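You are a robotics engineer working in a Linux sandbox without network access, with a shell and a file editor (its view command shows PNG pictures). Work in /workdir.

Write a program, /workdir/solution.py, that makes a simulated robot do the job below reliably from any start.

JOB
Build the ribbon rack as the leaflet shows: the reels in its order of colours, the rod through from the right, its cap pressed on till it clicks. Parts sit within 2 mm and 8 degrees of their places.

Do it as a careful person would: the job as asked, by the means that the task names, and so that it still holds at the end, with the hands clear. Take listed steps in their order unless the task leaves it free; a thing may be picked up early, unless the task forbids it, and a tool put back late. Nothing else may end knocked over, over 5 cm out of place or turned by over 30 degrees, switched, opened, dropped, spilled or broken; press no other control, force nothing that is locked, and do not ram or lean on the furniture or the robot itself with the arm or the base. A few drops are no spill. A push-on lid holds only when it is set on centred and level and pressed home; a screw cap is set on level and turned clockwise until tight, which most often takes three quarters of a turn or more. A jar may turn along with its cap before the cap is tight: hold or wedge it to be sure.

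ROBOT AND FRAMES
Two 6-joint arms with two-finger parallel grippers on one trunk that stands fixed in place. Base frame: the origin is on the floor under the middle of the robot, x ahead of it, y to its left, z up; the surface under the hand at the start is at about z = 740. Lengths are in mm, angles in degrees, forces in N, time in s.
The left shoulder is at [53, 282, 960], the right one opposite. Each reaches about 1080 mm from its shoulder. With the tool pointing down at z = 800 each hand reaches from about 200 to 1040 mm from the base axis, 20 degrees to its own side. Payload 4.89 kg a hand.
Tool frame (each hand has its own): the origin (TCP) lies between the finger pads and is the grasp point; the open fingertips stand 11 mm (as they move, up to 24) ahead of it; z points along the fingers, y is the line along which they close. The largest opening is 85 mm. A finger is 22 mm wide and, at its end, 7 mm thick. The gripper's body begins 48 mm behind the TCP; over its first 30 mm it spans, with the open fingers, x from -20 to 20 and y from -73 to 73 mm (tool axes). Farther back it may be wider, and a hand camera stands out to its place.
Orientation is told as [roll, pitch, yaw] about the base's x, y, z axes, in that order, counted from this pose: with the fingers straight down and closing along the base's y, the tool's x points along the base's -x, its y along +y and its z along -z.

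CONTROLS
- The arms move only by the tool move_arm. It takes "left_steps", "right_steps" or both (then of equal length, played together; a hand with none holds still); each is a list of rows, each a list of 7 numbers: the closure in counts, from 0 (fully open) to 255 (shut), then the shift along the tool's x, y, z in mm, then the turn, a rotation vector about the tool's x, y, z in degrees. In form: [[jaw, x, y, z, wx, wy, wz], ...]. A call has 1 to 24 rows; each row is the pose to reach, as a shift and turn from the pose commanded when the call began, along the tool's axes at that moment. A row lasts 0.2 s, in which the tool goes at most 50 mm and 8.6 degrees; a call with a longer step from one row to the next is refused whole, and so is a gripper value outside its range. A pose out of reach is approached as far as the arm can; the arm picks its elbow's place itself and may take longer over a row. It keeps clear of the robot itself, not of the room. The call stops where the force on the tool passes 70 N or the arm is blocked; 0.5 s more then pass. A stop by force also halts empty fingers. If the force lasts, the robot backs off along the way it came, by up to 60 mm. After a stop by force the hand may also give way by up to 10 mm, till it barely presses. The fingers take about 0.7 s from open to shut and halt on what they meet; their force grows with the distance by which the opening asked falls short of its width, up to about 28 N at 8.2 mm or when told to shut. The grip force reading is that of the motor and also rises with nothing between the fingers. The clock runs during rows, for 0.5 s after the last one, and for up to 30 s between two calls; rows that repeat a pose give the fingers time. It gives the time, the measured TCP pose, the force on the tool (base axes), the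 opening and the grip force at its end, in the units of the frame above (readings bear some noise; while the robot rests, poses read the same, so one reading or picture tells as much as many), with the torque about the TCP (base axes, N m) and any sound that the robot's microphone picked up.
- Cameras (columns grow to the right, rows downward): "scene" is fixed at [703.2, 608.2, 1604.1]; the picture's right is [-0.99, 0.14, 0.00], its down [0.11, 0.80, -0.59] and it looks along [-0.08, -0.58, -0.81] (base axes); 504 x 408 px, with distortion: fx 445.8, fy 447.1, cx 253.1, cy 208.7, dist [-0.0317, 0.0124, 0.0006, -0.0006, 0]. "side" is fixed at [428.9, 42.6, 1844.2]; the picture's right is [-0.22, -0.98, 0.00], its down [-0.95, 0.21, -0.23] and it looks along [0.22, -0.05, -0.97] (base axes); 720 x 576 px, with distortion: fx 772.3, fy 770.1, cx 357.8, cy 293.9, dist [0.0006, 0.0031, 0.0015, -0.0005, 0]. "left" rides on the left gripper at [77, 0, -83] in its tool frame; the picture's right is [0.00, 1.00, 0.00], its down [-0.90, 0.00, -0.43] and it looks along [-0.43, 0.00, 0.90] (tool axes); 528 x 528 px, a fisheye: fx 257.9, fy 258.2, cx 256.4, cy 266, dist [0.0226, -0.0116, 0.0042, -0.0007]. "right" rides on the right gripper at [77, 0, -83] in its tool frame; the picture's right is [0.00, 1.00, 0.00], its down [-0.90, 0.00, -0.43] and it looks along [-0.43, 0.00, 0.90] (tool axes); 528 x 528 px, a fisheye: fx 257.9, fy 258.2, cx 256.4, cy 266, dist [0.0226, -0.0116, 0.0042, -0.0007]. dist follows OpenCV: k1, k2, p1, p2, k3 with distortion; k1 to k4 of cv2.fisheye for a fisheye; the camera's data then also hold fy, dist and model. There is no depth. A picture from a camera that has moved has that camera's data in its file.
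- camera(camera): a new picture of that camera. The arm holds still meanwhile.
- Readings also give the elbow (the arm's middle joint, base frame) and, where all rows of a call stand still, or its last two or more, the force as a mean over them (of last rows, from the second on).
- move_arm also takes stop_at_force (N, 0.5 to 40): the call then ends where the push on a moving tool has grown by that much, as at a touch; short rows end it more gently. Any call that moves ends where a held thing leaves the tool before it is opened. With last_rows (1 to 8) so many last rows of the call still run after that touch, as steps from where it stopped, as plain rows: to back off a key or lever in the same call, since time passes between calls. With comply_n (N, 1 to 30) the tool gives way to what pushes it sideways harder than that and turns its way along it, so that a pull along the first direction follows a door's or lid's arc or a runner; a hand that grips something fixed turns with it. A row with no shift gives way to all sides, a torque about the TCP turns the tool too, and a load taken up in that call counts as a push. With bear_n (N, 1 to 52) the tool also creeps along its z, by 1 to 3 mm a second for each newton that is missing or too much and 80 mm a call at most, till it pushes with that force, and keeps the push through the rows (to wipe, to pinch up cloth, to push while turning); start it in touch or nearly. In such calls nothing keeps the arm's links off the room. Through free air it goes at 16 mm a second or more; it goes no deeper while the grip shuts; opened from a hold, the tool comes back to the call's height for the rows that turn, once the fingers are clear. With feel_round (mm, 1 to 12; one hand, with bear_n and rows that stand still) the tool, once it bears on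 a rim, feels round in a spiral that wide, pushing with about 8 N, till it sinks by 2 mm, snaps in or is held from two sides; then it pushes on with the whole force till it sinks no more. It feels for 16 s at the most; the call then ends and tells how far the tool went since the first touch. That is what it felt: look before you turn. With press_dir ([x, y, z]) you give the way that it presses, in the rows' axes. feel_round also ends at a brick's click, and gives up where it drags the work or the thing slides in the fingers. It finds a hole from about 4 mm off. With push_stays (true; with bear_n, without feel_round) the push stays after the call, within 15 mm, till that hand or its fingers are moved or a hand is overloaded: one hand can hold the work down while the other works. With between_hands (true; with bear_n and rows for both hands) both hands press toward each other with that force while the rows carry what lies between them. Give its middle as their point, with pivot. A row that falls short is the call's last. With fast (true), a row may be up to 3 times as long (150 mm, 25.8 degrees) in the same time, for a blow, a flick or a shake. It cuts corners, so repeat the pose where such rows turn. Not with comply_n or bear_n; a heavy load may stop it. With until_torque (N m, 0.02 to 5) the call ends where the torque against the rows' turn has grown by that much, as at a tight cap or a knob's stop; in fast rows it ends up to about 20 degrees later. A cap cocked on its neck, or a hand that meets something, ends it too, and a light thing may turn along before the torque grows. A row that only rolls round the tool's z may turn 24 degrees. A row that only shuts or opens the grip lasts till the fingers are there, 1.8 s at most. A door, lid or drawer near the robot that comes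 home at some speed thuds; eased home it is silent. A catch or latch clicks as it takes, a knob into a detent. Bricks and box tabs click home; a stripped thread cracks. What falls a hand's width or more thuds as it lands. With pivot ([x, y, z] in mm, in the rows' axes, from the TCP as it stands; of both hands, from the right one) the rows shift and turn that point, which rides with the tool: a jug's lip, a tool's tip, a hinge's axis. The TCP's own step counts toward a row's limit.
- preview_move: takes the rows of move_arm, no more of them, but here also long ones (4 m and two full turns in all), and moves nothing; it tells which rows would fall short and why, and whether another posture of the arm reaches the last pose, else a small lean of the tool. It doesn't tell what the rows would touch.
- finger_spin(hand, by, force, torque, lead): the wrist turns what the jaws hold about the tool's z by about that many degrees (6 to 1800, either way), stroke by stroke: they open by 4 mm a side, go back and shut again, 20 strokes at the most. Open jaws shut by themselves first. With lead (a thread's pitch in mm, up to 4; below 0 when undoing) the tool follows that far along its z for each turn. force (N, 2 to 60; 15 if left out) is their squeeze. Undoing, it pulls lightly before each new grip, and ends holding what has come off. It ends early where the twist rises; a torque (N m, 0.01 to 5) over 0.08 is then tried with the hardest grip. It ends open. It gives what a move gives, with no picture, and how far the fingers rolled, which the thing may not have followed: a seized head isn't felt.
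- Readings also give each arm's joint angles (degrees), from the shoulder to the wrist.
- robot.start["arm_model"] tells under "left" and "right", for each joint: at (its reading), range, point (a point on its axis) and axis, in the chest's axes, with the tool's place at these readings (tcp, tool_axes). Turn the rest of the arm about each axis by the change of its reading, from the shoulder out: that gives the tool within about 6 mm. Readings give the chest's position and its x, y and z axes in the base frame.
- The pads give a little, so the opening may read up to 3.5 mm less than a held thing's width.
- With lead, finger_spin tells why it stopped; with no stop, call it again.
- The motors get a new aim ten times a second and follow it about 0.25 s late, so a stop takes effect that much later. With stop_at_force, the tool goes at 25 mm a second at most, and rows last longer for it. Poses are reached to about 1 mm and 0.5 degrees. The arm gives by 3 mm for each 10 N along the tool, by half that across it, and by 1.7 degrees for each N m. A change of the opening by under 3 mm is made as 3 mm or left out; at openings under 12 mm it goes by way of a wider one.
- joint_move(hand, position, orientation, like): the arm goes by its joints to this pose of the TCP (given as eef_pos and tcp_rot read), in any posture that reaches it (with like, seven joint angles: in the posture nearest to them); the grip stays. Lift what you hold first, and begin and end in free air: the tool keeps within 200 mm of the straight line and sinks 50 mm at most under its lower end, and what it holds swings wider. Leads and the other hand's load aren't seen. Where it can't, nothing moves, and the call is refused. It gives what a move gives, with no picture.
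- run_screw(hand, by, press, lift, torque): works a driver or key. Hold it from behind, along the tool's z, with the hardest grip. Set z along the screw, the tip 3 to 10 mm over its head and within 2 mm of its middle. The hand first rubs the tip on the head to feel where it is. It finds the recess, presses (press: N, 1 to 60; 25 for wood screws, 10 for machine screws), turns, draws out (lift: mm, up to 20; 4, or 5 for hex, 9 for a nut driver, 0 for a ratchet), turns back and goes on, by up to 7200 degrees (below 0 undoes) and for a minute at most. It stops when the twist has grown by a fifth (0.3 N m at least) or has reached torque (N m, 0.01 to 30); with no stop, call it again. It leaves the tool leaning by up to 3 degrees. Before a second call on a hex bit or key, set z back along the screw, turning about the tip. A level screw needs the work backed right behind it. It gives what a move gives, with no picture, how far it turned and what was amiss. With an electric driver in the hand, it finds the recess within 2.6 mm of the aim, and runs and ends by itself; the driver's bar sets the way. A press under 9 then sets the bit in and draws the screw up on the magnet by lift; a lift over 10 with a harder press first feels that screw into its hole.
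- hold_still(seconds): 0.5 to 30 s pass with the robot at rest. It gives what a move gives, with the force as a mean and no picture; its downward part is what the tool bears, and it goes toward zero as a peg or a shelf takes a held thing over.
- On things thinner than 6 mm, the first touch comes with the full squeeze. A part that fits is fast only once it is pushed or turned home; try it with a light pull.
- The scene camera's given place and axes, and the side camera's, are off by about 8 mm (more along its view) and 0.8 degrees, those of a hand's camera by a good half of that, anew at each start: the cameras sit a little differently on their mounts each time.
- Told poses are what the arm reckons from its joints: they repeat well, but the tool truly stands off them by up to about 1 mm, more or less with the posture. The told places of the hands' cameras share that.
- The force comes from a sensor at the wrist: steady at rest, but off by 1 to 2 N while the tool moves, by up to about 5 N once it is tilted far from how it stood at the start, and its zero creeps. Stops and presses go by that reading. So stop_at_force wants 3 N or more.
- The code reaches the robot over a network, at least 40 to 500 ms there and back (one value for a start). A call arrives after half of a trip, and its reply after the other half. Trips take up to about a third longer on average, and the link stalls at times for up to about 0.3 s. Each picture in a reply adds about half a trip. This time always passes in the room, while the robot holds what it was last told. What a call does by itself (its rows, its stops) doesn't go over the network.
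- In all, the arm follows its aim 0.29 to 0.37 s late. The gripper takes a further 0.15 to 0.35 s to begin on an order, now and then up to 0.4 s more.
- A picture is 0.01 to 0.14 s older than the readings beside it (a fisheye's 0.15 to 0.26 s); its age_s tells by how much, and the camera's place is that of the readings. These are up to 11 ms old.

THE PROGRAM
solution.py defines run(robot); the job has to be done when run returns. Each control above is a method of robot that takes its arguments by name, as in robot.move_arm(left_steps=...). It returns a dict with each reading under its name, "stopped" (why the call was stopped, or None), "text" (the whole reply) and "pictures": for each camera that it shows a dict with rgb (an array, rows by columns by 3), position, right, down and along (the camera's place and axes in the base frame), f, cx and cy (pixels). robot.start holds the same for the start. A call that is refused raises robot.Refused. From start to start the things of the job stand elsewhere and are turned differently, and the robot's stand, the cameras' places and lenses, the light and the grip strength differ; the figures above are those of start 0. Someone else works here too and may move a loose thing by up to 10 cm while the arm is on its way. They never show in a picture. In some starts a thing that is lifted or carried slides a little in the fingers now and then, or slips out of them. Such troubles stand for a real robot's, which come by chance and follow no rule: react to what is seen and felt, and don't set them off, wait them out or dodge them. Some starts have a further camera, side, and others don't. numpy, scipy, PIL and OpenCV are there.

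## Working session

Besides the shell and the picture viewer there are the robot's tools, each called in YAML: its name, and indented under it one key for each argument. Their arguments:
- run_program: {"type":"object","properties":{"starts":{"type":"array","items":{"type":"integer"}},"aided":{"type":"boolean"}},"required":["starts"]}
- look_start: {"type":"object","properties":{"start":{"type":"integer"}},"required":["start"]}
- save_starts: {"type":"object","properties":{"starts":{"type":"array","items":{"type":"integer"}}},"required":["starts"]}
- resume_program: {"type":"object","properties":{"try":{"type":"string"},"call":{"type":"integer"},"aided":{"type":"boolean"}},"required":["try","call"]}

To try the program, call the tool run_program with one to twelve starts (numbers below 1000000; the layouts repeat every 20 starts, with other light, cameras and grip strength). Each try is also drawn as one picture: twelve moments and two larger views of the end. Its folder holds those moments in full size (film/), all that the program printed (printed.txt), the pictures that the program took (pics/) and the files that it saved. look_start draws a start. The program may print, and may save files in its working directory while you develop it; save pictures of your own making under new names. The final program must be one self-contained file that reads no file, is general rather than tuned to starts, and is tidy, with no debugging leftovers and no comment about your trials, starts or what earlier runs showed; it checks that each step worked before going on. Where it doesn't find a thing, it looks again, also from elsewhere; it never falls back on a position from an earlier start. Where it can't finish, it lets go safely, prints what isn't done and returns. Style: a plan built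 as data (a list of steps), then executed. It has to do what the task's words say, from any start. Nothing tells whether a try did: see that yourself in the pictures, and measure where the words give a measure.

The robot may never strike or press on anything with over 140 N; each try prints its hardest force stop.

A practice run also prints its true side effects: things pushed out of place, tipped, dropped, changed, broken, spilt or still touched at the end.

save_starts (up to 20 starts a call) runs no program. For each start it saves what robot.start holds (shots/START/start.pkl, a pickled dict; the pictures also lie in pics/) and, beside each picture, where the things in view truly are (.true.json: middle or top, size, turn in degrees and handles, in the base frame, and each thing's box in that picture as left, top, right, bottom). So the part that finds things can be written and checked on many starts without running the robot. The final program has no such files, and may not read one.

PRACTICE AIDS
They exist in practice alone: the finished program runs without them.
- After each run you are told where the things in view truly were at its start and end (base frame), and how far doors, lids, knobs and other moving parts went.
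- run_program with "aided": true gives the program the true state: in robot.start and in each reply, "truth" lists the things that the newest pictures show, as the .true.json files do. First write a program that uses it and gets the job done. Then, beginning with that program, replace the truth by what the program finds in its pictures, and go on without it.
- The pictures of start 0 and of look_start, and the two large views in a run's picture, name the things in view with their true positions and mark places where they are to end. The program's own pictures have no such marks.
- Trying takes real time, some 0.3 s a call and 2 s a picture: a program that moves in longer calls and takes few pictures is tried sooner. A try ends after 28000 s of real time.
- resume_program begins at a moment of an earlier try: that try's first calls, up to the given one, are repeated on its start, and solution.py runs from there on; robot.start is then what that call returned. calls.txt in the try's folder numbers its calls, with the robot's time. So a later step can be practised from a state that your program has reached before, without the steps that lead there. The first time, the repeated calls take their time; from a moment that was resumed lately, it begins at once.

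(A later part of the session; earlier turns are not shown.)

```bash
cd /workdir && ls -la . src && wc -l src/*.py && cat build.py
```

```text
.:
total 264
drwxr-xr-x  9 agent agent  4096 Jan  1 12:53 .
drwxr-xr-x 22 root  root   4096 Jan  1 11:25 ..
drwxr-xr-x  2 agent agent  4096 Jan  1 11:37 __pycache__
-rw-r--r--  1 agent agent   257 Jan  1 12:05 build.py
-rw-r--r--  1 agent agent  4181 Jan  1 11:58 dev.py
-rw-r--r--  1 agent agent   807 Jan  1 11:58 fit2.py
-rw-r--r--  1 agent agent  2681 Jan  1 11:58 fit3.py
-rw-r--r--  1 agent agent  1826 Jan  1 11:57 fit_base.py
-rw-r--r--  1 agent agent  1918 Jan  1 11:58 geo.py
-rw-r--r--  1 agent agent  1778 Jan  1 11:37 lib0.py
-rw-r--r--  1 agent agent   603 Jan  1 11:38 mont.py
-rw-r--r--  1 agent agent   920 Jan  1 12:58 o1
-rw-r--r--  1 agent agent   937 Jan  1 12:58 o2
-rw-r--r--  1 agent agent  1728 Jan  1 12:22 off.py
drwxr-xr-x  2 agent agent  4096 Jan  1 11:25 pics
-rw-r--r--  1 agent agent 80328 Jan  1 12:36 prog.py
drwxr-xr-x 31 agent agent  4096 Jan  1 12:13 runs
drwxr-xr-x 22 agent agent  4096 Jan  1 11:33 shots
-rw-r--r--  1 agent agent 43324 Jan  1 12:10 solution.py
drwxr-xr-x  2 agent agent  4096 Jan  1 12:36 src
drwxr-xr-x  3 agent agent  4096 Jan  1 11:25 start0
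-rw-r--r--  1 agent agent   418 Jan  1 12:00 t1.py
-rw-r--r--  1 agent agent  1406 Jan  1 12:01 t2.py
-rw-r--r--  1 agent agent  2320 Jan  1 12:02 t3.py
-rw-r--r--  1 agent agent  1436 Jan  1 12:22 t_all.py
-rw-r--r--  1 agent agent   881 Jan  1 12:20 t_base.py
-rw-r--r--  1 agent agent  1150 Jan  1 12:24 t_col.py
-rw-r--r--  1 agent agent  1226 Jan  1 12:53 t_grip.py
-rw-r--r--  1 agent agent   569 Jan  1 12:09 t_ik.py
-rw-r--r--  1 agent agent  1059 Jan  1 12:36 t_plan.py
-rw-r--r--  1 agent agent  1279 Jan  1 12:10 tail_survey.py
drwxr-xr-x  2 agent agent  4096 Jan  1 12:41 v
-rw-r--r--  1 agent agent   400 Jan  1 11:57 xb.npy
-rw-r--r--  1 agent agent   664 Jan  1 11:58 xb2.npy

src:
total 112
drwxr-xr-x 2 agent agent  4096 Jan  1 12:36 .
drwxr-xr-x 9 agent agent  4096 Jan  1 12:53 ..
-rw-r--r-- 1 agent agent   843 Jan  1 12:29 00_head.py
-rw-r--r-- 1 agent agent  7804 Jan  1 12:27 10_geometry.py
-rw-r--r-- 1 agent agent  9085 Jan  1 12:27 20_parts.py
-rw-r--r-- 1 agent agent 21183 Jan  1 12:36 30_vision.py
-rw-r--r-- 1 agent agent  6335 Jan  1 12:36 40_arm.py
-rw-r--r-- 1 agent agent  9784 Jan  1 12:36 50_bench.py
-rw-r--r-- 1 agent agent  6018 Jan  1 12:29 60_grips.py
-rw-r--r-- 1 agent agent  8256 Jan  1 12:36 70_handling.py
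-rw-r--r-- 1 agent agent  9072 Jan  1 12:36 80_steps.py
-rw-r--r-- 1 agent agent  1948 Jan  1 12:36 90_plan.py
   26 src/00_head.py
  196 src/10_geometry.py
  205 src/20_parts.py
  396 src/30_vision.py
  153 src/40_arm.py
  187 src/50_bench.py
  127 src/60_grips.py
  183 src/70_handling.py
  201 src/80_steps.py
   52 src/90_plan.py
 1726 total
import glob,sys
s=''.join(open(f).read() for f in sorted(glob.glob('/workdir/src/*.py')))
open('/workdir/prog.py','w').write(s)
if len(sys.argv)>1:
    open('/workdir/solution.py','w').write(s if sys.argv[1]=='final' else s+'\n\n'+open(sys.argv[1]).read())
```

```bash
cd /workdir && cat src/00_head.py src/10_geometry.py src/20_parts.py
```

```text
"""Builds the ribbon rack: cheeks, dividers, reels, rod, cap and ruler.

Each part has a known shape. It is found by fitting that shape to the hand
cameras' pictures, taken with a grip that also suits its seat, measured in the
fingers beside the rack, and let in under a force guard. A part that is not
where it was, or that leaves the fingers, is searched for and taken again.
The job itself is the list PLAN at the end of the file.
"""
import functools
import itertools
from dataclasses import dataclass, field

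import cv2
import numpy as np
from numpy.linalg import norm
from scipy.ndimage import maximum_filter1d
from scipy.optimize import least_squares, linear_sum_assignment
from scipy.spatial.transform import Rotation

TABLE = 740.0


class Setback(Exception):
    """Something did not go as planned; the step may be tried again."""


# --------------------------------------------------------------------------
# Poses (4 x 4 matrices, mm and degrees)
# --------------------------------------------------------------------------
X, Y, Z = np.eye(3)


def pose(at=(0, 0, 0), axes=None):
    out = np.eye(4)
    out[:3, 3] = at
    if axes is not None:
        out[:3, :3] = axes
    return out


def turn(axis, degrees):
    return pose(axes=rotation(np.asarray(axis, float) * degrees))


def rotation(vector):
    return cv2.Rodrigues(np.radians(np.asarray(vector, float)))[0]


def rotation_vector(axes):
    return Rotation.from_matrix(axes[:3, :3]).as_rotvec(degrees=True)


def inverse(T):
    return pose(-T[:3, :3].T @ T[:3, 3], T[:3, :3].T)


def place(T, points):
    return np.asarray(points, float) @ T[:3, :3].T + T[:3, 3]


def shifted(T, by):
    return pose(by) @ T


def nudged(T, step, about=(0, 0, 0)):
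    """T shifted by step[:3] and turned by step[3:] about a point, in its own axes."""
    axes = rotation(step[3:6])
    return T @ pose(step[:3] + about - axes @ about, axes)


def between(A, B, share):
    spin = rotation_vector(A[:3, :3].T @ B[:3, :3])
    return pose(A[:3, 3] + share * (B[:3, 3] - A[:3, 3]), A[:3, :3] @ rotation(share * spin))


def gap(A, B):
    """Distance and angle between two poses."""
    cosine = (np.sum(A[:3, :3] * B[:3, :3]) - 1) / 2
    return norm(A[:3, 3] - B[:3, 3]), np.degrees(np.arccos(np.clip(cosine, -1, 1)))


def unit(v):
    return v / (norm(v, axis=-1, keepdims=True) + 1e-12)


def heading(T):
    return np.degrees(np.arctan2(T[1, 0], T[0, 0]))


def wrap(degrees):
    return (degrees + 180) % 360 - 180


def rolled_like(T, other):
    """T turned about its x axis so that its y axis is nearest to another's."""
    return T @ turn(X, np.degrees(np.arctan2(T[:3, 2] @ other[:3, 1], T[:3, 1] @ other[:3, 1])))


def on_table(x, y, yaw, height=0.0):
    return pose((x, y, TABLE + height)) @ turn(Z, yaw)


# --------------------------------------------------------------------------
# Shapes: convex solids for hiding and collisions, sampled edges for fitting
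# --------------------------------------------------------------------------
ALONG_X = pose(axes=np.array([Y, Z, X]).T)


def arc(radius, centre=(0, 0), start=0, end=360, step=10):
    a = np.radians(np.arange(start, end + (end - start < 360), step))
    return np.c_[np.cos(a), np.sin(a)] * radius + centre


def rectangle(x0, x1, y0, y1):
    return np.array([(x0, y0), (x1, y0), (x1, y1), (x0, y1)], float)


class Shape:
    def __init__(self, spacing=3.0):
        self.spacing, self.solids, self.rows, self.hulls = spacing, [], [], []

    def edge(self, a, b, n1, n2, sharp=True):
        a, b = np.array(a, float), np.array(b, float)
        count = max(1, int(norm(b - a) / self.spacing + 0.41))
        for share in (np.arange(count) + 0.5) / count:
            self.rows.append([*(a + share * (b - a)), *unit(b - a), *n1, *n2, sharp])

    def mark(self, outline, z, up=1, frame=pose()):
        """A closed line on a flat face: the rim of a hole or a printed ring."""
        ring = place(frame, np.c_[outline, np.full(len(outline), z)])
        normal = frame[:3, 2] * up
        for a, b in zip(ring, np.roll(ring, -1, 0)):
            self.edge(a, b, normal, normal)
        return self

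    def prism(self, outline, z0, z1, frame=pose(), rims=(True, True), ribs=True, lowest=-np.inf):
        """A convex outline (counter-clockwise), drawn out along the frame's z."""
        low, high = (place(frame, np.c_[outline, np.full(len(outline), z)]) for z in (z0, z1))
        up = frame[:3, 2]
        sides = unit(np.cross(np.roll(low, -1, 0) - low, up))
        normals = np.vstack([sides, -up, up])
        offsets = np.r_[np.sum(sides * low, 1), -up @ low[0], up @ high[0]]
        corners = np.vstack([low, high])
        middle = corners.mean(0)
        self.solids.append((normals, offsets, middle, norm(corners - middle, axis=1).max()))
        self.hulls.append(corners)
        for i, side in enumerate(sides):
            j = (i + 1) % len(sides)
            raised = max(low[i, 2], low[j, 2]) > lowest
            if rims[0] and raised:
                self.edge(low[i], low[j], side, -up)
            if rims[1] and raised:
                self.edge(high[i], high[j], side, up)
            if ribs and low[i, 2] > lowest:
                self.edge(low[i], high[i], sides[i - 1], side, sides[i - 1] @ side < 0.8)
        return self

    def box(self, x0, x1, y0, y1, z0, z1, **options):
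        return self.prism(rectangle(x0, x1, y0, y1), z0, z1, **options)

    def done(self):
        rows = np.array(self.rows)
        self.points, self.tangents, self.n1, self.n2 = (rows[:, i:i + 3] for i in (0, 3, 6, 9))
        self.sharp = rows[:, 12] > 0
        self.corners = np.vstack(self.hulls)
        self.low, self.high = self.corners.min(0), self.corners.max(0)
        self.middle = (self.low + self.high) / 2
        self.radius = norm(self.corners - self.middle, axis=1).max()
        return self

    def distance(self, points):
        """Least distance of each point from the solids (below 0 inside)."""
        return np.min([(points @ n.T - d).max(-1) for n, d, _, _ in self.solids], 0)

    def filling(self, solids, count=90):
        """Points spread through some of the solids."""
        chance = np.random.default_rng(0)
        corners = np.vstack([self.hulls[i] for i in solids])
        points = chance.uniform(corners.min(0), corners.max(0), (40 * count, 3))
        inside = [(points @ self.solids[i][0].T < self.solids[i][1]).all(1) for i in solids]
        return points[np.any(inside, 0)][:count]

    def hides(self, points, eye, grown=-0.15):
        """Which points have a solid between them and the eye."""
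        hidden = np.zeros(len(points), bool)
        rays = eye - points
        length = norm(rays, axis=1) + 1e-9
        for normals, offsets, middle, radius in self.solids:
            near = np.flatnonzero(norm(np.cross(middle - points, rays), axis=1) < (radius + 3) * length)
            if len(near):
                speed = rays[near] @ normals.T
                at = (offsets + grown - points[near] @ normals.T) / np.where(speed == 0, 1e-12, speed)
                enter = np.where(speed < 0, at, 0).max(1)
                leave = np.where(speed >= 0, at, 1).min(1)
                hidden[near] |= enter < leave
        return hidden

    def outline(self, eye):
        """Indices of the edge samples that show from the eye."""
        rays = unit(eye - self.points)
        f1, f2 = np.sum(rays * self.n1, 1), np.sum(rays * self.n2, 1)
        shown = np.flatnonzero(np.where(self.sharp, np.maximum(f1, f2) > 0.12, f1 * f2 < 0))
        return shown[~self.hides(self.points[shown], eye)]


def clearance(moving, poses, fixed, at, reach=12.0):
    """Least distance between a shape at any of some poses and another shape, up to reach."""
    relative = inverse(at) @ np.asarray(poses)
    middles = relative[:, :3, :3] @ moving.middle + relative[:, :3, 3]
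    outside = np.maximum(np.maximum(fixed.low - middles, middles - fixed.high), 0)
    relative = relative[norm(outside, axis=1) < moving.radius + reach]
    least = reach
    for solid, other, frames in ((fixed, moving, relative), (moving, fixed, np.linalg.inv(relative))):
        points = (other.points @ frames[:, :3, :3].transpose(0, 2, 1) + frames[:, None, :3, 3]).reshape(-1, 3)
        points = points[((points > solid.low - reach) & (points < solid.high + reach)).all(1)]
        for (normals, offsets, _, _), hull in zip(solid.solids, solid.hulls):
            near = points[((points > hull.min(0) - reach) & (points < hull.max(0) + reach)).all(1)]
            if len(near):
                least = min(least, (near @ normals.T - offsets).max(1).min())
    return least


# --------------------------------------------------------------------------
# The kit. Rack axes: x along the rod from left to right, y to the back, z up.
# Every part is drawn as it sits in the rack, and is gripped along its y.
# --------------------------------------------------------------------------
PITCH = 31.8
AXIS_Y, AXIS_Z = 13.0, 50.0
SLOT_FLOOR, BASE_TOP, CRADLE_TOP = 8.0, 20.0, 36.0
CHEEK_X, CHEEK_FACE = 113.3, 117.8
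PEG_X, PEG_Y, PEG_TOP = 90.0, -39.5, 30.0
ROD_LENGTH, KNOB_LENGTH, CAP_LENGTH = 254.0, 18.0, 22.0
HOLDER_SLOTS = [(46 * i - 69, 45 * j, 5) for i in range(4) for j in (-1, 1)]
HALF_TURN = turn(Z, 180)


def base_shape():
    shape = Shape(4).box(-127, 127, -53, 53, 0, BASE_TOP)
    slots = [((i - 2.5) * PITCH, 2.9) for i in range(6)] + [(-CHEEK_X, 4.9), (CHEEK_X, 4.9)]
    for x, half in slots:
        shape.mark(rectangle(x - half, x + half, AXIS_Y - 24.4, AXIS_Y + 24.4), BASE_TOP)
    for bay, side in itertools.product(range(-3, 4), (1, -1)):
        wedge = np.array([(8.2, BASE_TOP), (24, BASE_TOP), (24, CRADLE_TOP - 0.2)])[::side]
        shape.prism(wedge * (side, 1) + (AXIS_Y, 0), bay * PITCH - 12, bay * PITCH + 12, ALONG_X,
                    lowest=BASE_TOP + 0.1)
    for x in (-PEG_X, PEG_X):
        shape.prism(arc(2.7, (x, PEG_Y), step=30), BASE_TOP, PEG_TOP, rims=(False, True))
    return shape.done()


def add_plate(shape, thickness, height, at=(0, 0, 0)):
    frame = pose(at) @ ALONG_X
    outline = np.vstack([[(-24, 0), (24, 0)], arc(24, (0, height - 24), 0, 180)])
    shape.prism(outline, -thickness / 2, thickness / 2, frame)
    for side in (1, -1):
        shape.mark(arc(4.75, (0, 42), step=30), side * thickness / 2, side, frame)
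    return shape


def reel_shape():
    shape = Shape(4).prism(arc(27), -11, 11, ALONG_X)
    for side in (1, -1):
        shape.mark(arc(11, step=20), side * 11, side, ALONG_X)
        shape.mark(arc(6, step=30), side * 11, side, ALONG_X)
    return shape.done()


def cap_shape():
    shape = Shape().prism(arc(11.1, step=15), 2 - CAP_LENGTH, 0, ALONG_X, rims=(False, True))
    shape.prism(arc(9, step=15), -CAP_LENGTH, 2 - CAP_LENGTH, ALONG_X, rims=(True, False), ribs=False)
    return shape.mark(arc(4.2, step=30), 0, 1, ALONG_X).done()


def rod_shape():
    shape = Shape().prism(arc(11, step=15), 0, KNOB_LENGTH - 2, ALONG_X, rims=(True, False))
    shape.prism(arc(9, step=15), KNOB_LENGTH - 2, KNOB_LENGTH, ALONG_X, rims=(False, True), ribs=False)
    shape.spacing = 6
    shape.prism(arc(4, step=22.5), 6 - ROD_LENGTH, 0, ALONG_X, rims=(False, False))
    shape.prism(arc(1.5, step=60), -ROD_LENGTH, 6 - ROD_LENGTH, ALONG_X, rims=(True, False), ribs=False)
    return shape.done()


def ruler_shape():
    shape = Shape(4).box(-100, 100, -9, 9, 0, 10)
    for x in (-PEG_X, PEG_X):
        shape.mark(arc(3.5, (x, 0), step=20), 10)
    return shape.done()


def holder_shape(plates=()):
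    shape = Shape(5).box(-90, 90, -80, 80, 0, 15)
    for at in plates:
        add_plate(shape, 6, 68, at)
    return shape.done()


def stand_shape():
    shape = Shape(5).box(-91, 91, -12, 12, 0, 4)
    for x, y in itertools.product((-85, 85), (-8.2, 8.2)):
        shape.box(x - 6, x + 6, y - 3.8, y + 3.8, 4, 22)
    return shape.done()


def room_shape():
    """The leaflet on its easel, the wall and the sill, from the middle of the leaflet's foot."""
    across = pose(axes=np.array([X, Z, -Y]).T)
    shape = Shape(10)
    for z in np.arange(0, 260, 26):
        step = np.array([(0.57 * z, z), (195, z), (195, z + 26), (0.57 * (z + 26), z + 26)])
        shape.prism(step, -210, 210, across, ribs=False)
    shape.spacing = 60
    return shape.box(195, 400, -700, 700, 0, 900).box(135, 200, -700, 700, 255, 380).done()


def fingertip(opening):
    """How far the fingertips stand ahead of the TCP."""
    return float(np.interp(opening, (0, 13, 35, 53, 70, 85), (24, 24.3, 23.3, 20.7, 16.5, 11)))


@functools.lru_cache(maxsize=None)
def gripper_shape(opening, camera=True):
    tip, g = fingertip(opening), opening / 2
    shape = Shape(4)
    for side in (1, -1):
        def mirrored(points):
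            return (np.array(points, float) * (side, 1))[::side]
        shape.spacing = 3
        shape.prism(mirrored(rectangle(g, g + 7, tip - 38, tip)), -11, 11, ALONG_X)
        shape.prism(mirrored(rectangle(g + 7, g + 13.5, tip - 42, tip - 7)), -8, 8, ALONG_X)
        shape.spacing = 5
        linkage = cv2.convexHull(np.float32([(g + 1, tip - 38), (g + 13, tip - 38), (g + 34, tip - 44),
                                             (70, -72), (70, -96), (7, -96), (7, -64)]))[:, 0]
        shape.prism(mirrored(linkage), -19, 19, ALONG_X)
    shape.prism(np.array([(-43, -103), (43, -103), (43, -80), (22, -47), (-22, -47), (-43, -80)]), -16, 16, ALONG_X)
    shape.spacing = 7
    shape.box(-57, -28, -19, 19, -122, -82)
    if camera:
        across = pose(axes=np.array([X, Z, -Y]).T)
        shape.prism(np.array([(37, -130), (76, -118), (102, -106), (92, -84), (37, -116)]), -14, 14, across)
    shape.spacing = 12
    return shape.prism(arc(39, step=20), -200, -102).done()


# Colour ranges against the table's: (red over blue), (green over both), (lightness), as logarithms.
PAINTS = {
    "table": ((-0.22, 0.17), (-0.07, 0.07), (-0.9, 0.6)),
    "paper": ((0.15, 0.55), (-0.08, 0.1), (0.08, 2)),
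    "wood": ((0.4, 1.7), (-0.05, 0.22), (-1.3, 2)),
    "pale": ((0.4, 1.15), (-0.02, 0.17), (-0.9, 2)),
    "dark": ((0.38, 1.5), (-0.2, 0.05), (-3, -0.05)),
    "brass": ((0.35, 1.8), (0.04, 0.5), (-0.7, 2)),
}
WHITE = 0.28                        # white's red over blue, against the table's
RIBBONS = {"red": -26, "orange": 4, "yellow": 27, "green": 90, "blue": -175, "purple": -112, "pink": -52}  # hues

# How far a fit may shift (mm) and turn (degrees) a pose along each axis.
RESTING = np.array([4, 4, 0.5, 0.2, 0.2, 4])
LOOSE = np.array([4, 4, 4, 6, 6, 6])
PINCHED = np.array([4, 0.8, 4, 1.5, 8, 1.5])


@dataclass(eq=False)
class Kind:
    shape: Shape
    rests: list                     # the poses in which it can lie on a table, the usual one first
    painted: tuple = (0,)           # which of its solids show its paint
    width: float = 0.0              # between the pads
    face: tuple = (0, 0, 0, 0)      # x and z ranges over which the pads can bear
    holds: tuple = ()               # x, z and how far the fingertips reach past there; the best first
    round: bool = False             # the same all round its x axis
    reversible: bool = False        # fits its seat either way round
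    approach: tuple = (0, 0, 20)    # from its seat to where it is lined up
    leans: tuple = (0,)             # angles about its x at which it can go in
    short: float = 1.0              # it may be let go this far short of its seat
    filling: np.ndarray = field(init=False)

    def __post_init__(self):
        self.filling = self.shape.filling(self.painted)


def lying(height, tilt=90):
    return pose((0, 0, height)) @ turn(Y, -tilt)


def plate_kind(thickness, height, grips):
    return Kind(add_plate(Shape(), thickness, height).done(), [lying(thickness / 2), pose()], width=48,
                face=(-thickness / 2, thickness / 2, 1, height - 24), holds=[(0, z, 5) for z in grips],
                reversible=True, approach=(0, 0, 34), short=6)


BASE = Kind(base_shape(), [pose()], width=48, face=(-12, 12, 21, 35), holds=[(0, 28, 6)])
CHEEK = plate_kind(9, 78, (38, 42, 34, 24, 14))
DIVIDER = plate_kind(5, 66, (35, 38, 31, 24, 14))
REEL = Kind(reel_shape(), [lying(11), lying(27, 0)], width=54, face=(-11, 11, 0, 0), holds=[(0, 0, 12), (0, 0, 7)],
            round=True, reversible=True, approach=(0, 0, 56))
ROD = Kind(rod_shape(), [lying(20, 0), lying(11, 1.6)], width=8, face=(-240, -2, 0, 0),
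           holds=[(x, 0, 9) for x in (-70, -90, -55, -120)], round=True, approach=(ROD_LENGTH + 10, 0, 0),
           leans=(0, 20, -20), short=110)
CAP = Kind(cap_shape(), [lying(0, -90), lying(11, 0), lying(CAP_LENGTH)], width=22, face=(-20, 0, 0, 0),
           holds=[(-13, 0, 8), (-13, 0, 4)], round=True, approach=(-28, 0, 0), leans=(0, 20, -20), short=10)
RULER = Kind(ruler_shape(), [pose()], width=18, face=(-95, 95, 0.5, 10), holds=[(x, 9, 5) for x in (0, -30, 30)],
             reversible=True, approach=(0, 0, 17), leans=(0, 5, -5), short=6.5)
FULL_HOLDER = Kind(holder_shape(HOLDER_SLOTS), [pose()], painted=range(1, 9))
HOLDER = Kind(holder_shape(), [pose()])
STAND = Kind(stand_shape(), [pose()])
ROOM = Kind(room_shape(), [pose()])


@dataclass(eq=False)
class Thing:
    name: str
    kind: Kind
    paint: str = None
    pose: np.ndarray = None         # where it is, or was last seen
    leeway: np.ndarray = None       # how it is free to move there; None while it is lost
    seat: np.ndarray = None         # its place in the rack, once it sits there
    spurned: list = field(default_factory=list)     # tool poses with which taking it has failed

    @property
    def shape(self):
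        return self.kind.shape

    @property
    def middle(self):
        return place(self.pose, self.shape.middle)
```

```bash
cd /workdir && cat src/30_vision.py
```

```text
# --------------------------------------------------------------------------
# Vision: fisheye views, fitting shapes to their edges, searching for parts
# --------------------------------------------------------------------------
CAMERA = pose((77, 0, -83)) @ turn(Y, -25.45) @ turn(Z, 90)
GAMMA = 2.2


def sample(image, pixels, how=cv2.INTER_LINEAR):
    """The image's values at an array of pixel positions; 0 outside."""
    flat = pixels.reshape(-1, 2).astype(np.float32)
    padded = np.pad(flat, ((0, -len(flat) % 512 + 512), (0, 0))).reshape(-1, 512, 2)
    values = cv2.remap(image, padded, None, how)
    return values.reshape(-1, *image.shape[2:])[:len(flat)].reshape(pixels.shape[:-1] + image.shape[2:])


def hue_of(tones):
    """Hue and depth of colours."""
    warm, green = tones[..., 0] - WHITE, 1.15 * tones[..., 1]
    return np.degrees(np.arctan2(green, warm)), np.hypot(warm, green)


class View:
    """One picture of a hand's camera."""

    def __init__(self, hand, picture):
        self.hand, self.rgb = hand, np.asarray(picture["rgb"])
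        axes = np.array([picture["right"], picture["down"], picture["along"]], float).T
        self.told = pose(hand.reading("eef_pos"), Rotation.from_matrix(axes).as_matrix() @ CAMERA[:3, :3].T)
        self.focal = np.array([picture["f"], picture["fy"]])
        self.centre = np.array([picture["cx"], picture["cy"]])
        self.lens = np.asarray(picture["dist"], float)
        self.opening = round(hand.width)
        self.linear = cv2.GaussianBlur((self.rgb / np.float32(255)) ** GAMMA, (0, 0), 0.6)
        self.fields = {}

    @property
    def tool(self):
        return shifted(self.told, self.hand.offset)

    @property
    def frame(self):
        return self.tool @ CAMERA @ self.hand.mount

    @property
    def eye(self):
        return self.frame[:3, 3]

    def project(self, points, frame=None):
        local = place(inverse(self.frame if frame is None else frame), points)
        radius = np.hypot(local[..., 0], local[..., 1]) + 1e-9
        angle = np.arctan2(radius, local[..., 2])
        bent = angle * np.polyval(np.r_[self.lens[::-1], 1], np.minimum(angle, 1.5) ** 2)
        return local[..., :2] * (bent / radius)[..., None] * self.focal + self.centre

    def cover(self, shape, at, grown=0):
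        """A mask of the pixels that a shape takes up."""
        mask = np.zeros(self.rgb.shape[:2], np.uint8)
        share = np.linspace(0, 1, 5)[:, None, None]
        for hull in shape.hulls:
            ends = np.roll(hull, 1, 0), np.roll(hull, len(hull) // 2, 0)
            points = np.vstack([hull + share * (end - hull) for end in ends]).reshape(-1, 3)
            pixels = self.project(place(at, points)).round().astype(np.int32)
            if norm(pixels - self.centre, axis=1).min() < 300:
                cv2.fillConvexPoly(mask, cv2.convexHull(pixels), 1)
        return cv2.dilate(mask, np.ones((2 * grown + 1,) * 2, np.uint8)) > 0

    def open(self):
        """1 where the picture shows the room rather than the fingers or the lens's rim."""
        rows, columns = np.indices(self.rgb.shape[:2])
        inside = np.hypot(columns - self.centre[0], rows - self.centre[1]) < 255
        inside[:6] = inside[-6:] = inside[:, :6] = inside[:, -6:] = False
        fingers = self.cover(gripper_shape(self.opening, False), self.tool, 5)
        return (inside & ~fingers).astype(np.float32)

    def tones(self):
        """Log colour of each pixel against the table's."""
        red, green, blue = np.log(255 * self.linear ** (1 / GAMMA) + 4).transpose(2, 0, 1)
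        tones = np.dstack([red - blue, green - (red + blue) / 2, (red + green + blue) / 3])
        seen = tones[::3, ::3][self.open[::3, ::3] > 0]
        seen = seen[(np.abs(seen[:, 1]) < 0.1) & (seen[:, 2] > 3.7)]
        bluish = seen[seen[:, 0] <= min(np.percentile(seen[:, 0], 8) + 0.2, -0.06)]
        return tones - (np.median(bluish, 0) if len(bluish) > 200 else np.float32([-WHITE, 0, 5]))

    def likeness(self, paint):
        """0 to 1 for each pixel: how well it suits the paint."""
        if paint in RIBBONS:
            hue, depth = hue_of(self.tones)
            return np.clip(np.minimum(2 - np.abs(wrap(hue - RIBBONS[paint])) / 10, 10 * depth - 0.5), 0, 1)
        low, high = np.float32(PAINTS[paint]).T
        inside = np.minimum(self.tones - low, high - self.tones) / np.float32([0.1, 0.05, 0.2])
        return np.clip(0.5 + inside.min(2), 0, 1)

    def edge_field(self, blur):
        """Strength times doubled direction of the picture's edges."""
        if blur not in self.fields:
            picture = 40 * np.log(255 * self.linear ** (1 / GAMMA) + 25)
            gx, gy = (cv2.Sobel(picture, cv2.CV_32F, *order) / 8 for order in ((1, 0), (0, 1)))
            doubled = np.dstack([(gx * gx - gy * gy).sum(2), 2 * (gx * gy).sum(2)])
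            doubled *= (self.open / (np.hypot(doubled[..., 0], doubled[..., 1]) + 2.5))[..., None]
            self.fields[blur] = cv2.GaussianBlur(doubled, (0, 0), blur) * np.float32(0.75 + blur / 4)
        return self.fields[blur]

    def shown(self, shape, at, others):
        """Indices of a shape's edge samples that nothing hides here."""
        index = shape.outline(place(inverse(at), self.eye))
        pixels = self.project(place(at, shape.points[index]))
        index = index[(norm(pixels - self.centre, axis=1) < 245) & (pixels.min(1) > 8)]
        fingers = gripper_shape(self.opening, False), self.tool, 1.5
        for other, where, grown in [fingers] + [(*entry, 0.2) for entry in others]:
            back = inverse(where)
            points = place(back @ at, shape.points[index])
            index = index[~other.hides(points, place(back, self.eye), grown)]
        return index

    def nearest_edges(self, pixels, normals, span):
        """Offset and strength of the best edge along each normal."""
        steps = np.arange(-span - 1, span + 1.01, 0.5)
        along = normals[:, ::-1] * (1, -1)
        line = pixels[:, None] + steps[:, None] * normals[:, None]
        profile = sum(sample(self.linear, line + k * along[:, None], cv2.INTER_CUBIC) for k in (-1, 0, 1)) / 3
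        seen = 255 * np.maximum(profile, 0) ** (1 / GAMMA)
        slope, strength = (norm(p[:, 2:] - p[:, :-2], axis=2) for p in (profile, seen))
        peaks = (slope[:, 1:-1] >= slope[:, :-2]) & (slope[:, 1:-1] >= slope[:, 2:])
        merit = strength[:, 1:-1] * peaks * np.exp(-(steps[2:-2] / span) ** 2)
        rows, best = np.arange(len(pixels)), merit.argmax(1) + 1
        before, top, after = (slope[rows, best + k] for k in (-1, 0, 1))
        offset = steps[best + 1] + (before - after) / (4 * (before - 2 * top + after) - 1e-9)
        contrast = strength[rows, best] * 150 / (seen[rows, best + 1].mean(1) + 50)
        return np.clip(offset, -span, span), contrast * (merit.max(1) > 0)


@dataclass
class Guess:
    """A shape's pose, with its leeway in mm and degrees along the given axes."""
    shape: Shape
    pose: np.ndarray
    leeway: np.ndarray
    axes: np.ndarray = field(default_factory=lambda: np.eye(3))
    pivot: np.ndarray = None
    quality: float = 0.0
    support: int = 0
    merit: float = 0.0

    def __post_init__(self):
        if self.pivot is None:
            self.pivot = place(self.pose, self.shape.middle)


def fit(views, guesses, others=(), spans=(5, 3, 2, 1.5)):
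    """Moves the guesses till their edges lie on the pictures' edges."""
    first_view = 6 * len(guesses)
    leeway = [g.leeway for g in guesses] + [np.full(3 * len(views), 0.3 if len(views) > 1 else 1e-3)]
    prior = np.concatenate(leeway) ** -2.0
    total = np.zeros(len(prior))
    for span in spans:
        blocks = []
        for (v, view), (k, guess) in itertools.product(enumerate(views), enumerate(guesses)):
            hiders = list(others) + [(g.shape, g.pose) for g in guesses if g is not guess]
            index = view.shown(guess.shape, guess.pose, hiders)
            if not len(index):
                continue
            own = slice(first_view + 3 * v, first_view + 3 * v + 3)
            frame = shifted(view.frame, total[own])
            points = place(guess.pose, guess.shape.points[index])
            pixels = view.project(points, frame)
            slopes = np.stack([view.project(points + 0.01 * e, frame) - pixels for e in np.eye(3)], 2) * 100
            along = np.einsum("nij,nj->ni", slopes, guess.shape.tangents[index] @ guess.pose[:3, :3].T)
            normals = unit(along[:, ::-1] * (1, -1))
            offset, contrast = view.nearest_edges(pixels, normals, span)
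            pull = np.einsum("ni,nij->nj", normals, slopes)
            rows = np.zeros((len(index), len(prior)))
            rows[:, 6 * k:6 * k + 3] = pull @ guess.axes
            rows[:, 6 * k + 3:6 * k + 6] = np.radians(np.cross(points - guess.pivot, pull)) @ guess.axes
            rows[:, own] = -pull
            trust = np.clip((contrast - 3) / 12, 0, 1) * np.clip(norm(along, axis=1), 0, 1)
            blocks.append((rows, offset, trust, contrast, np.full(len(index), k)))
        if not blocks:
            return
        rows, offset, trust, contrast, owner = (np.concatenate(column) for column in zip(*blocks))
        step = np.zeros(len(prior))
        for scale in np.geomspace(span / 2, span / 5, 6):
            weight = trust / (1 + ((offset - rows @ step) / scale) ** 2) ** 2 / 0.5 ** 2
            system = rows.T @ (rows * weight[:, None]) + np.diag(prior)
            step = np.linalg.solve(system, rows.T @ (weight * offset) - prior * total)
        total += step
        matched = (np.abs(offset - rows @ step) < 0.7) & (contrast > 5)
        for k, guess in enumerate(guesses):
            shift, spin = step[6 * k:6 * k + 6].reshape(2, 3) @ guess.axes.T
            guess.pose = pose(guess.pivot + shift, rotation(spin)) @ shifted(guess.pose, -guess.pivot)
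            guess.pivot = guess.pivot + shift
            guess.support = int(matched[owner == k].sum())
            guess.quality = guess.support / max(np.sum(owner == k), 20)


class TableMap:
    """Pictures laid flat on a level plane: rows along x, columns along y."""
    CELL, ORIGIN, SIZE = 2.0, np.array([100.0, -860.0]), (560, 860)

    @classmethod
    def of(cls, views, images, height):
        cells = np.indices(cls.SIZE).transpose(1, 2, 0) * cls.CELL + cls.ORIGIN
        points = np.dstack([cells, np.full(cls.SIZE, TABLE + height)])
        total, weights = 0, 1e-3
        for view, image in zip(views, images):
            pixels = view.project(points)
            weight = sample(view.open, pixels) * (300 / norm(points - view.eye, axis=2)) ** 6
            total, weights = total + weight * sample(image, pixels), weights + weight
        return (total / weights).astype(np.float32)

    @classmethod
    def area(cls, x0, x1, y0, y1):
        mask = np.zeros(cls.SIZE, bool)
        (r0, c0), (r1, c1) = np.maximum((np.array([[x0, y0], [x1, y1]]) - cls.ORIGIN) / cls.CELL, 0).astype(int)
        mask[r0:r1, c0:c1] = True
        return mask

    @classmethod
    def cells(cls, points):
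        """Column and row under each point."""
        return ((points[..., :2] - cls.ORIGIN) / cls.CELL)[..., ::-1].round()

    @classmethod
    def widened(cls, values, mm):
        size = 2 * int(mm / cls.CELL) + 1
        return cv2.dilate(values, cv2.getStructuringElement(cv2.MORPH_ELLIPSE, (size, size)))

    @classmethod
    def mean(cls, values, length, width):
        size = int(width / cls.CELL) | 1, int(length / cls.CELL) | 1
        return cv2.boxFilter(values, -1, size, borderType=cv2.BORDER_CONSTANT)

    @classmethod
    def peaks(cls, values, count, apart, least=-np.inf):
        values, found = values.copy(), []
        while len(found) < count and values.max() > least:
            row, column = np.unravel_index(values.argmax(), values.shape)
            found.append(np.array([row, column]) * cls.CELL + cls.ORIGIN)
            cv2.circle(values, (int(column), int(row)), int(apart / cls.CELL), -1e9, -1)
        return found


class Search:
    """Looks for one thing in some views, where the known things don't explain them."""

    def __init__(self, thing, views, known):
        self.kind, self.views = thing.kind, views
        self.others = [(t.shape, t.pose) for t in known]
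        self.chance = np.random.default_rng(1)
        self.evidence, self.novel = [], []
        for view in views:
            taken = np.zeros(view.open.shape, bool)
            lines = np.ones(view.open.shape, np.float32)
            for other in known:
                taken |= view.cover(other.shape, other.pose, 2)
                index = other.shape.outline(place(inverse(other.pose), view.eye))
                for pixel in view.project(place(other.pose, other.shape.points[index])):
                    cv2.circle(lines, tuple(int(round(c)) for c in pixel), 3, 0.35, -1)
            foreign = 1 - view.likeness("table")
            painted = view.likeness(thing.paint) if thing.paint else foreign
            suits = np.where(taken, 0.5 * painted - 0.3, 1.4 * foreign + 0.6 * painted - 1) * view.open
            self.evidence.append(cv2.GaussianBlur(suits, (0, 0), 1.5))
            self.novel.append(lines[..., None])
        stride = len(self.kind.shape.points) // 700 + 1
        self.some = self.chance.permutation(len(self.kind.shape.points))[::stride]

    def spots(self, area, count):
        """The likeliest places within an area of the table map."""
        filling = self.kind.filling
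        size = np.sort(np.ptp(filling, axis=0))
        height = min(place(rest, filling)[:, 2].mean() for rest in self.kind.rests)
        votes = TableMap.of(self.views, [np.maximum(e, 0) for e in self.evidence], height)
        votes = TableMap.mean(votes * area, size[1], size[1])
        return TableMap.peaks(votes, count, max(size[1], 30), 0.06)

    def score(self, poses, blur, chosen):
        shape, some = self.kind.shape, self.some
        axes, origins = poses[:, :3, :3], poses[:, :3, 3]
        total, seen = np.zeros(len(poses)), np.zeros(len(poses))
        for v in chosen:
            view = self.views[v]
            pixels = view.project(self.kind.filling @ axes.transpose(0, 2, 1) + origins[:, None])
            seen += sample(view.open, pixels).mean(1)
            total += 0.5 * sample(self.evidence[v], pixels).mean(1)
            eyes = np.einsum("nij,ni->nj", axes, view.eye - origins)
            f1, f2 = (eyes @ n[some].T - np.sum(n[some] * shape.points[some], 1) for n in (shape.n1, shape.n2))
            owner, index = np.nonzero(np.where(shape.sharp[some], np.maximum(f1, f2) > 15, f1 * f2 < 0))
            points = np.einsum("nij,nj->ni", axes[owner], shape.points[some[index]]) + origins[owner]
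            pixels = view.project(points)
            ahead = points + np.einsum("nij,nj->ni", axes[owner], shape.tangents[some[index]])
            dx, dy = unit(view.project(ahead) - pixels).T
            edges = sample(view.edge_field(blur) * self.novel[v], pixels)
            agreement = edges[:, 0] * (dy * dy - dx * dx) - edges[:, 1] * 2 * dx * dy
            total += np.bincount(owner, agreement, len(poses)) / (np.bincount(owner, None, len(poses)) + 5)
        return total / np.maximum(seen, 0.8 * len(chosen))

    def hue_error(self, at, paint):
        """By how many degrees the thing's deepest colours differ from a ribbon's."""
        views = [self.views[v] for v in self.best_views(at[:3, 3], 3)]
        tones = [v.tones[cv2.erode(np.uint8(v.cover(self.kind.shape, at)), np.ones((3, 3))) * v.open > 0] for v in views]
        tones = np.vstack(tones + [np.zeros((1, 3))])
        depth = hue_of(tones)[1]
        return abs(wrap(hue_of(np.median(tones[depth >= np.percentile(depth, 70)], 0))[0] - RIBBONS[paint]))

    def jitter(self, poses, mm, degrees, leeway, axes=np.eye(3)):
        """Poses shifted and turned at random, along those axes that have leeway."""
        shift, spin = (self.chance.normal(0, size, (len(poses), 3)) * (free > 2) @ axes.T
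                       for size, free in ((mm, leeway[:3]), (degrees, leeway[3:])))
        centre = self.kind.filling.mean(0)
        out = poses.copy()
        out[:, :3, :3] = Rotation.from_rotvec(spin, degrees=True).as_matrix() @ poses[:, :3, :3]
        out[:, :3, 3] += shift + (poses[:, :3, :3] - out[:, :3, :3]) @ centre
        return out

    def best_views(self, point, count):
        ring = point + np.c_[arc(30, step=45), np.zeros(8)]
        merit = [sample(v.open, v.project(ring)).mean() ** 2 / norm(v.eye - point) for v in self.views]
        return [v for v in np.argsort(merit)[::-1][:count] if merit[v] >= 0.5 * max(merit)]

    def at(self, spot, rests):
        """The best fit near a spot: in one of the rests, or in any pose if there are none."""
        centre = self.kind.filling.mean(0)
        spread = np.ptp(self.kind.filling, axis=0).max() / 7 + 2
        chosen = self.best_views(np.r_[spot, TABLE + 20], 3)
        if rests:
            seeds = [on_table(*spot, yaw) @ shifted(rest, -place(rest, centre) * (1, 1, 0))
                     for rest in rests for yaw in range(0, 360, 3)]
            return self.climb(self.jitter(np.array(seeds * 6), spread, 2, RESTING), chosen, spread, 8, 20, RESTING)
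        seeds = np.tile(pose(np.r_[spot, TABLE + 40] - centre), (5000, 1, 1))
        return self.climb(self.jitter(seeds, np.array([spread, spread, 22]), 300, LOOSE), chosen, spread, 20, 20, LOOSE)

    def near(self, at, mm, degrees, leeway, axes=np.eye(3)):
        """The best fit close to a pose."""
        seeds = self.jitter(np.tile(at, (500, 1, 1)), mm, min(degrees, 200 / self.kind.shape.radius), leeway, axes)
        guess = self.climb(seeds, range(len(self.views)), mm / 2, 4, 4, leeway, axes, at)
        guess.pose = rolled_like(guess.pose, at) if self.kind.round else guess.pose
        return guess

    def climb(self, seeds, chosen, spread, count, apart, leeway, axes=np.eye(3), expected=None):
        """Improves the best few of some poses by trial, then by fitting."""
        shape = self.kind.shape
        scores = np.concatenate([self.score(part, 3, chosen) for part in np.array_split(seeds, len(seeds) // 500)])
        climbers, marks = [], shape.middle + np.array([[0, 0, 0], [40, 0, 0], [0, 0, 40 * (not self.kind.round)]])
        for seed in seeds[np.argsort(-scores)]:
            if all(norm(place(seed, marks) - place(c, marks), axis=1).max() > apart for c in climbers):
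                climbers.append(seed)
            if len(climbers) == count:
                break
        climbers = np.array(climbers)
        for mm in np.geomspace(spread, 0.5, int(np.log(2 * spread) * np.sum(leeway > 2) / 1.5) + 2):
            trials = self.jitter(np.repeat(climbers, 30, 0), mm, np.degrees(mm / shape.radius), leeway, axes)
            trials[::30] = climbers
            scores = self.score(trials, 3 if mm > 2 else 1, chosen).reshape(-1, 30)
            climbers = trials.reshape(-1, 30, 4, 4)[np.arange(len(climbers)), scores.argmax(1)]
        starts = [*climbers[np.argsort(-scores.max(1))[:3]]] + ([] if expected is None else [expected])
        guesses = [Guess(shape, start, leeway, axes) for start in starts]
        for guess in guesses:
            fit([self.views[v] for v in chosen], [guess], self.others, (4, 3, 2, 1.5))
            guess.merit = self.score(guess.pose[None], 1, chosen)[0] + guess.quality
        return max(guesses, key=lambda g: g.merit)


def calibrate(hands, views, base, known):
    """Fits the cameras' mountings and the hands' offsets to views of the base; gives the base's pose."""
    corners = BASE.shape.corners[::5]
    found = [Search(base, [view], known).near(base.pose, 5, 1, LOOSE) for view in views]
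    sightings = [(view, view.project(place(guess.pose, corners)))
                 for view, guess in zip(views, found) if guess.quality > 0.55]
    leeway = np.r_[20, 20, 5, np.tile([5, 5, 5, 0.5, 0.5, 0.5, 0.6, 0.6, 0.6], len(hands))]

    def adopt(values):
        for hand, own in zip(hands, values[3:].reshape(-1, 9)):
            hand.mount, hand.offset = nudged(pose(), own[:6]), own[6:]
        return on_table(*(base.pose[:2, 3] + values[:2]), heading(base.pose) + values[2])

    def misfit(values):
        points = place(adopt(values), corners)
        errors = [(view.project(points) - pixels).ravel() / np.sqrt(len(corners) / 8) for view, pixels in sightings]
        return np.concatenate(errors + [0.4 * values / leeway])

    result = least_squares(misfit, np.zeros(len(leeway)), loss="soft_l1", f_scale=0.4)
    return adopt(result.x)


def find_table(views):
    """Middle of the table top, and middle of the leaflet's foot."""
    blue = TableMap.of(views, [2 * v.likeness("table") - 1 for v in views], 0)
    paper = TableMap.of(views, [2 * v.likeness("paper") - 1 for v in views], 0)
    middle, = TableMap.peaks(TableMap.mean(blue, 800, 1200), 1, 0)
    strip = TableMap.mean(paper - blue, 20, 420)
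    rise = np.roll(strip, -5, 0) - np.roll(strip, 5, 0)
    foot, = TableMap.peaks(rise * TableMap.area(middle[0], middle[0] + 330, middle[1] - 300, middle[1] + 300), 1, 0)
    return middle, foot
```

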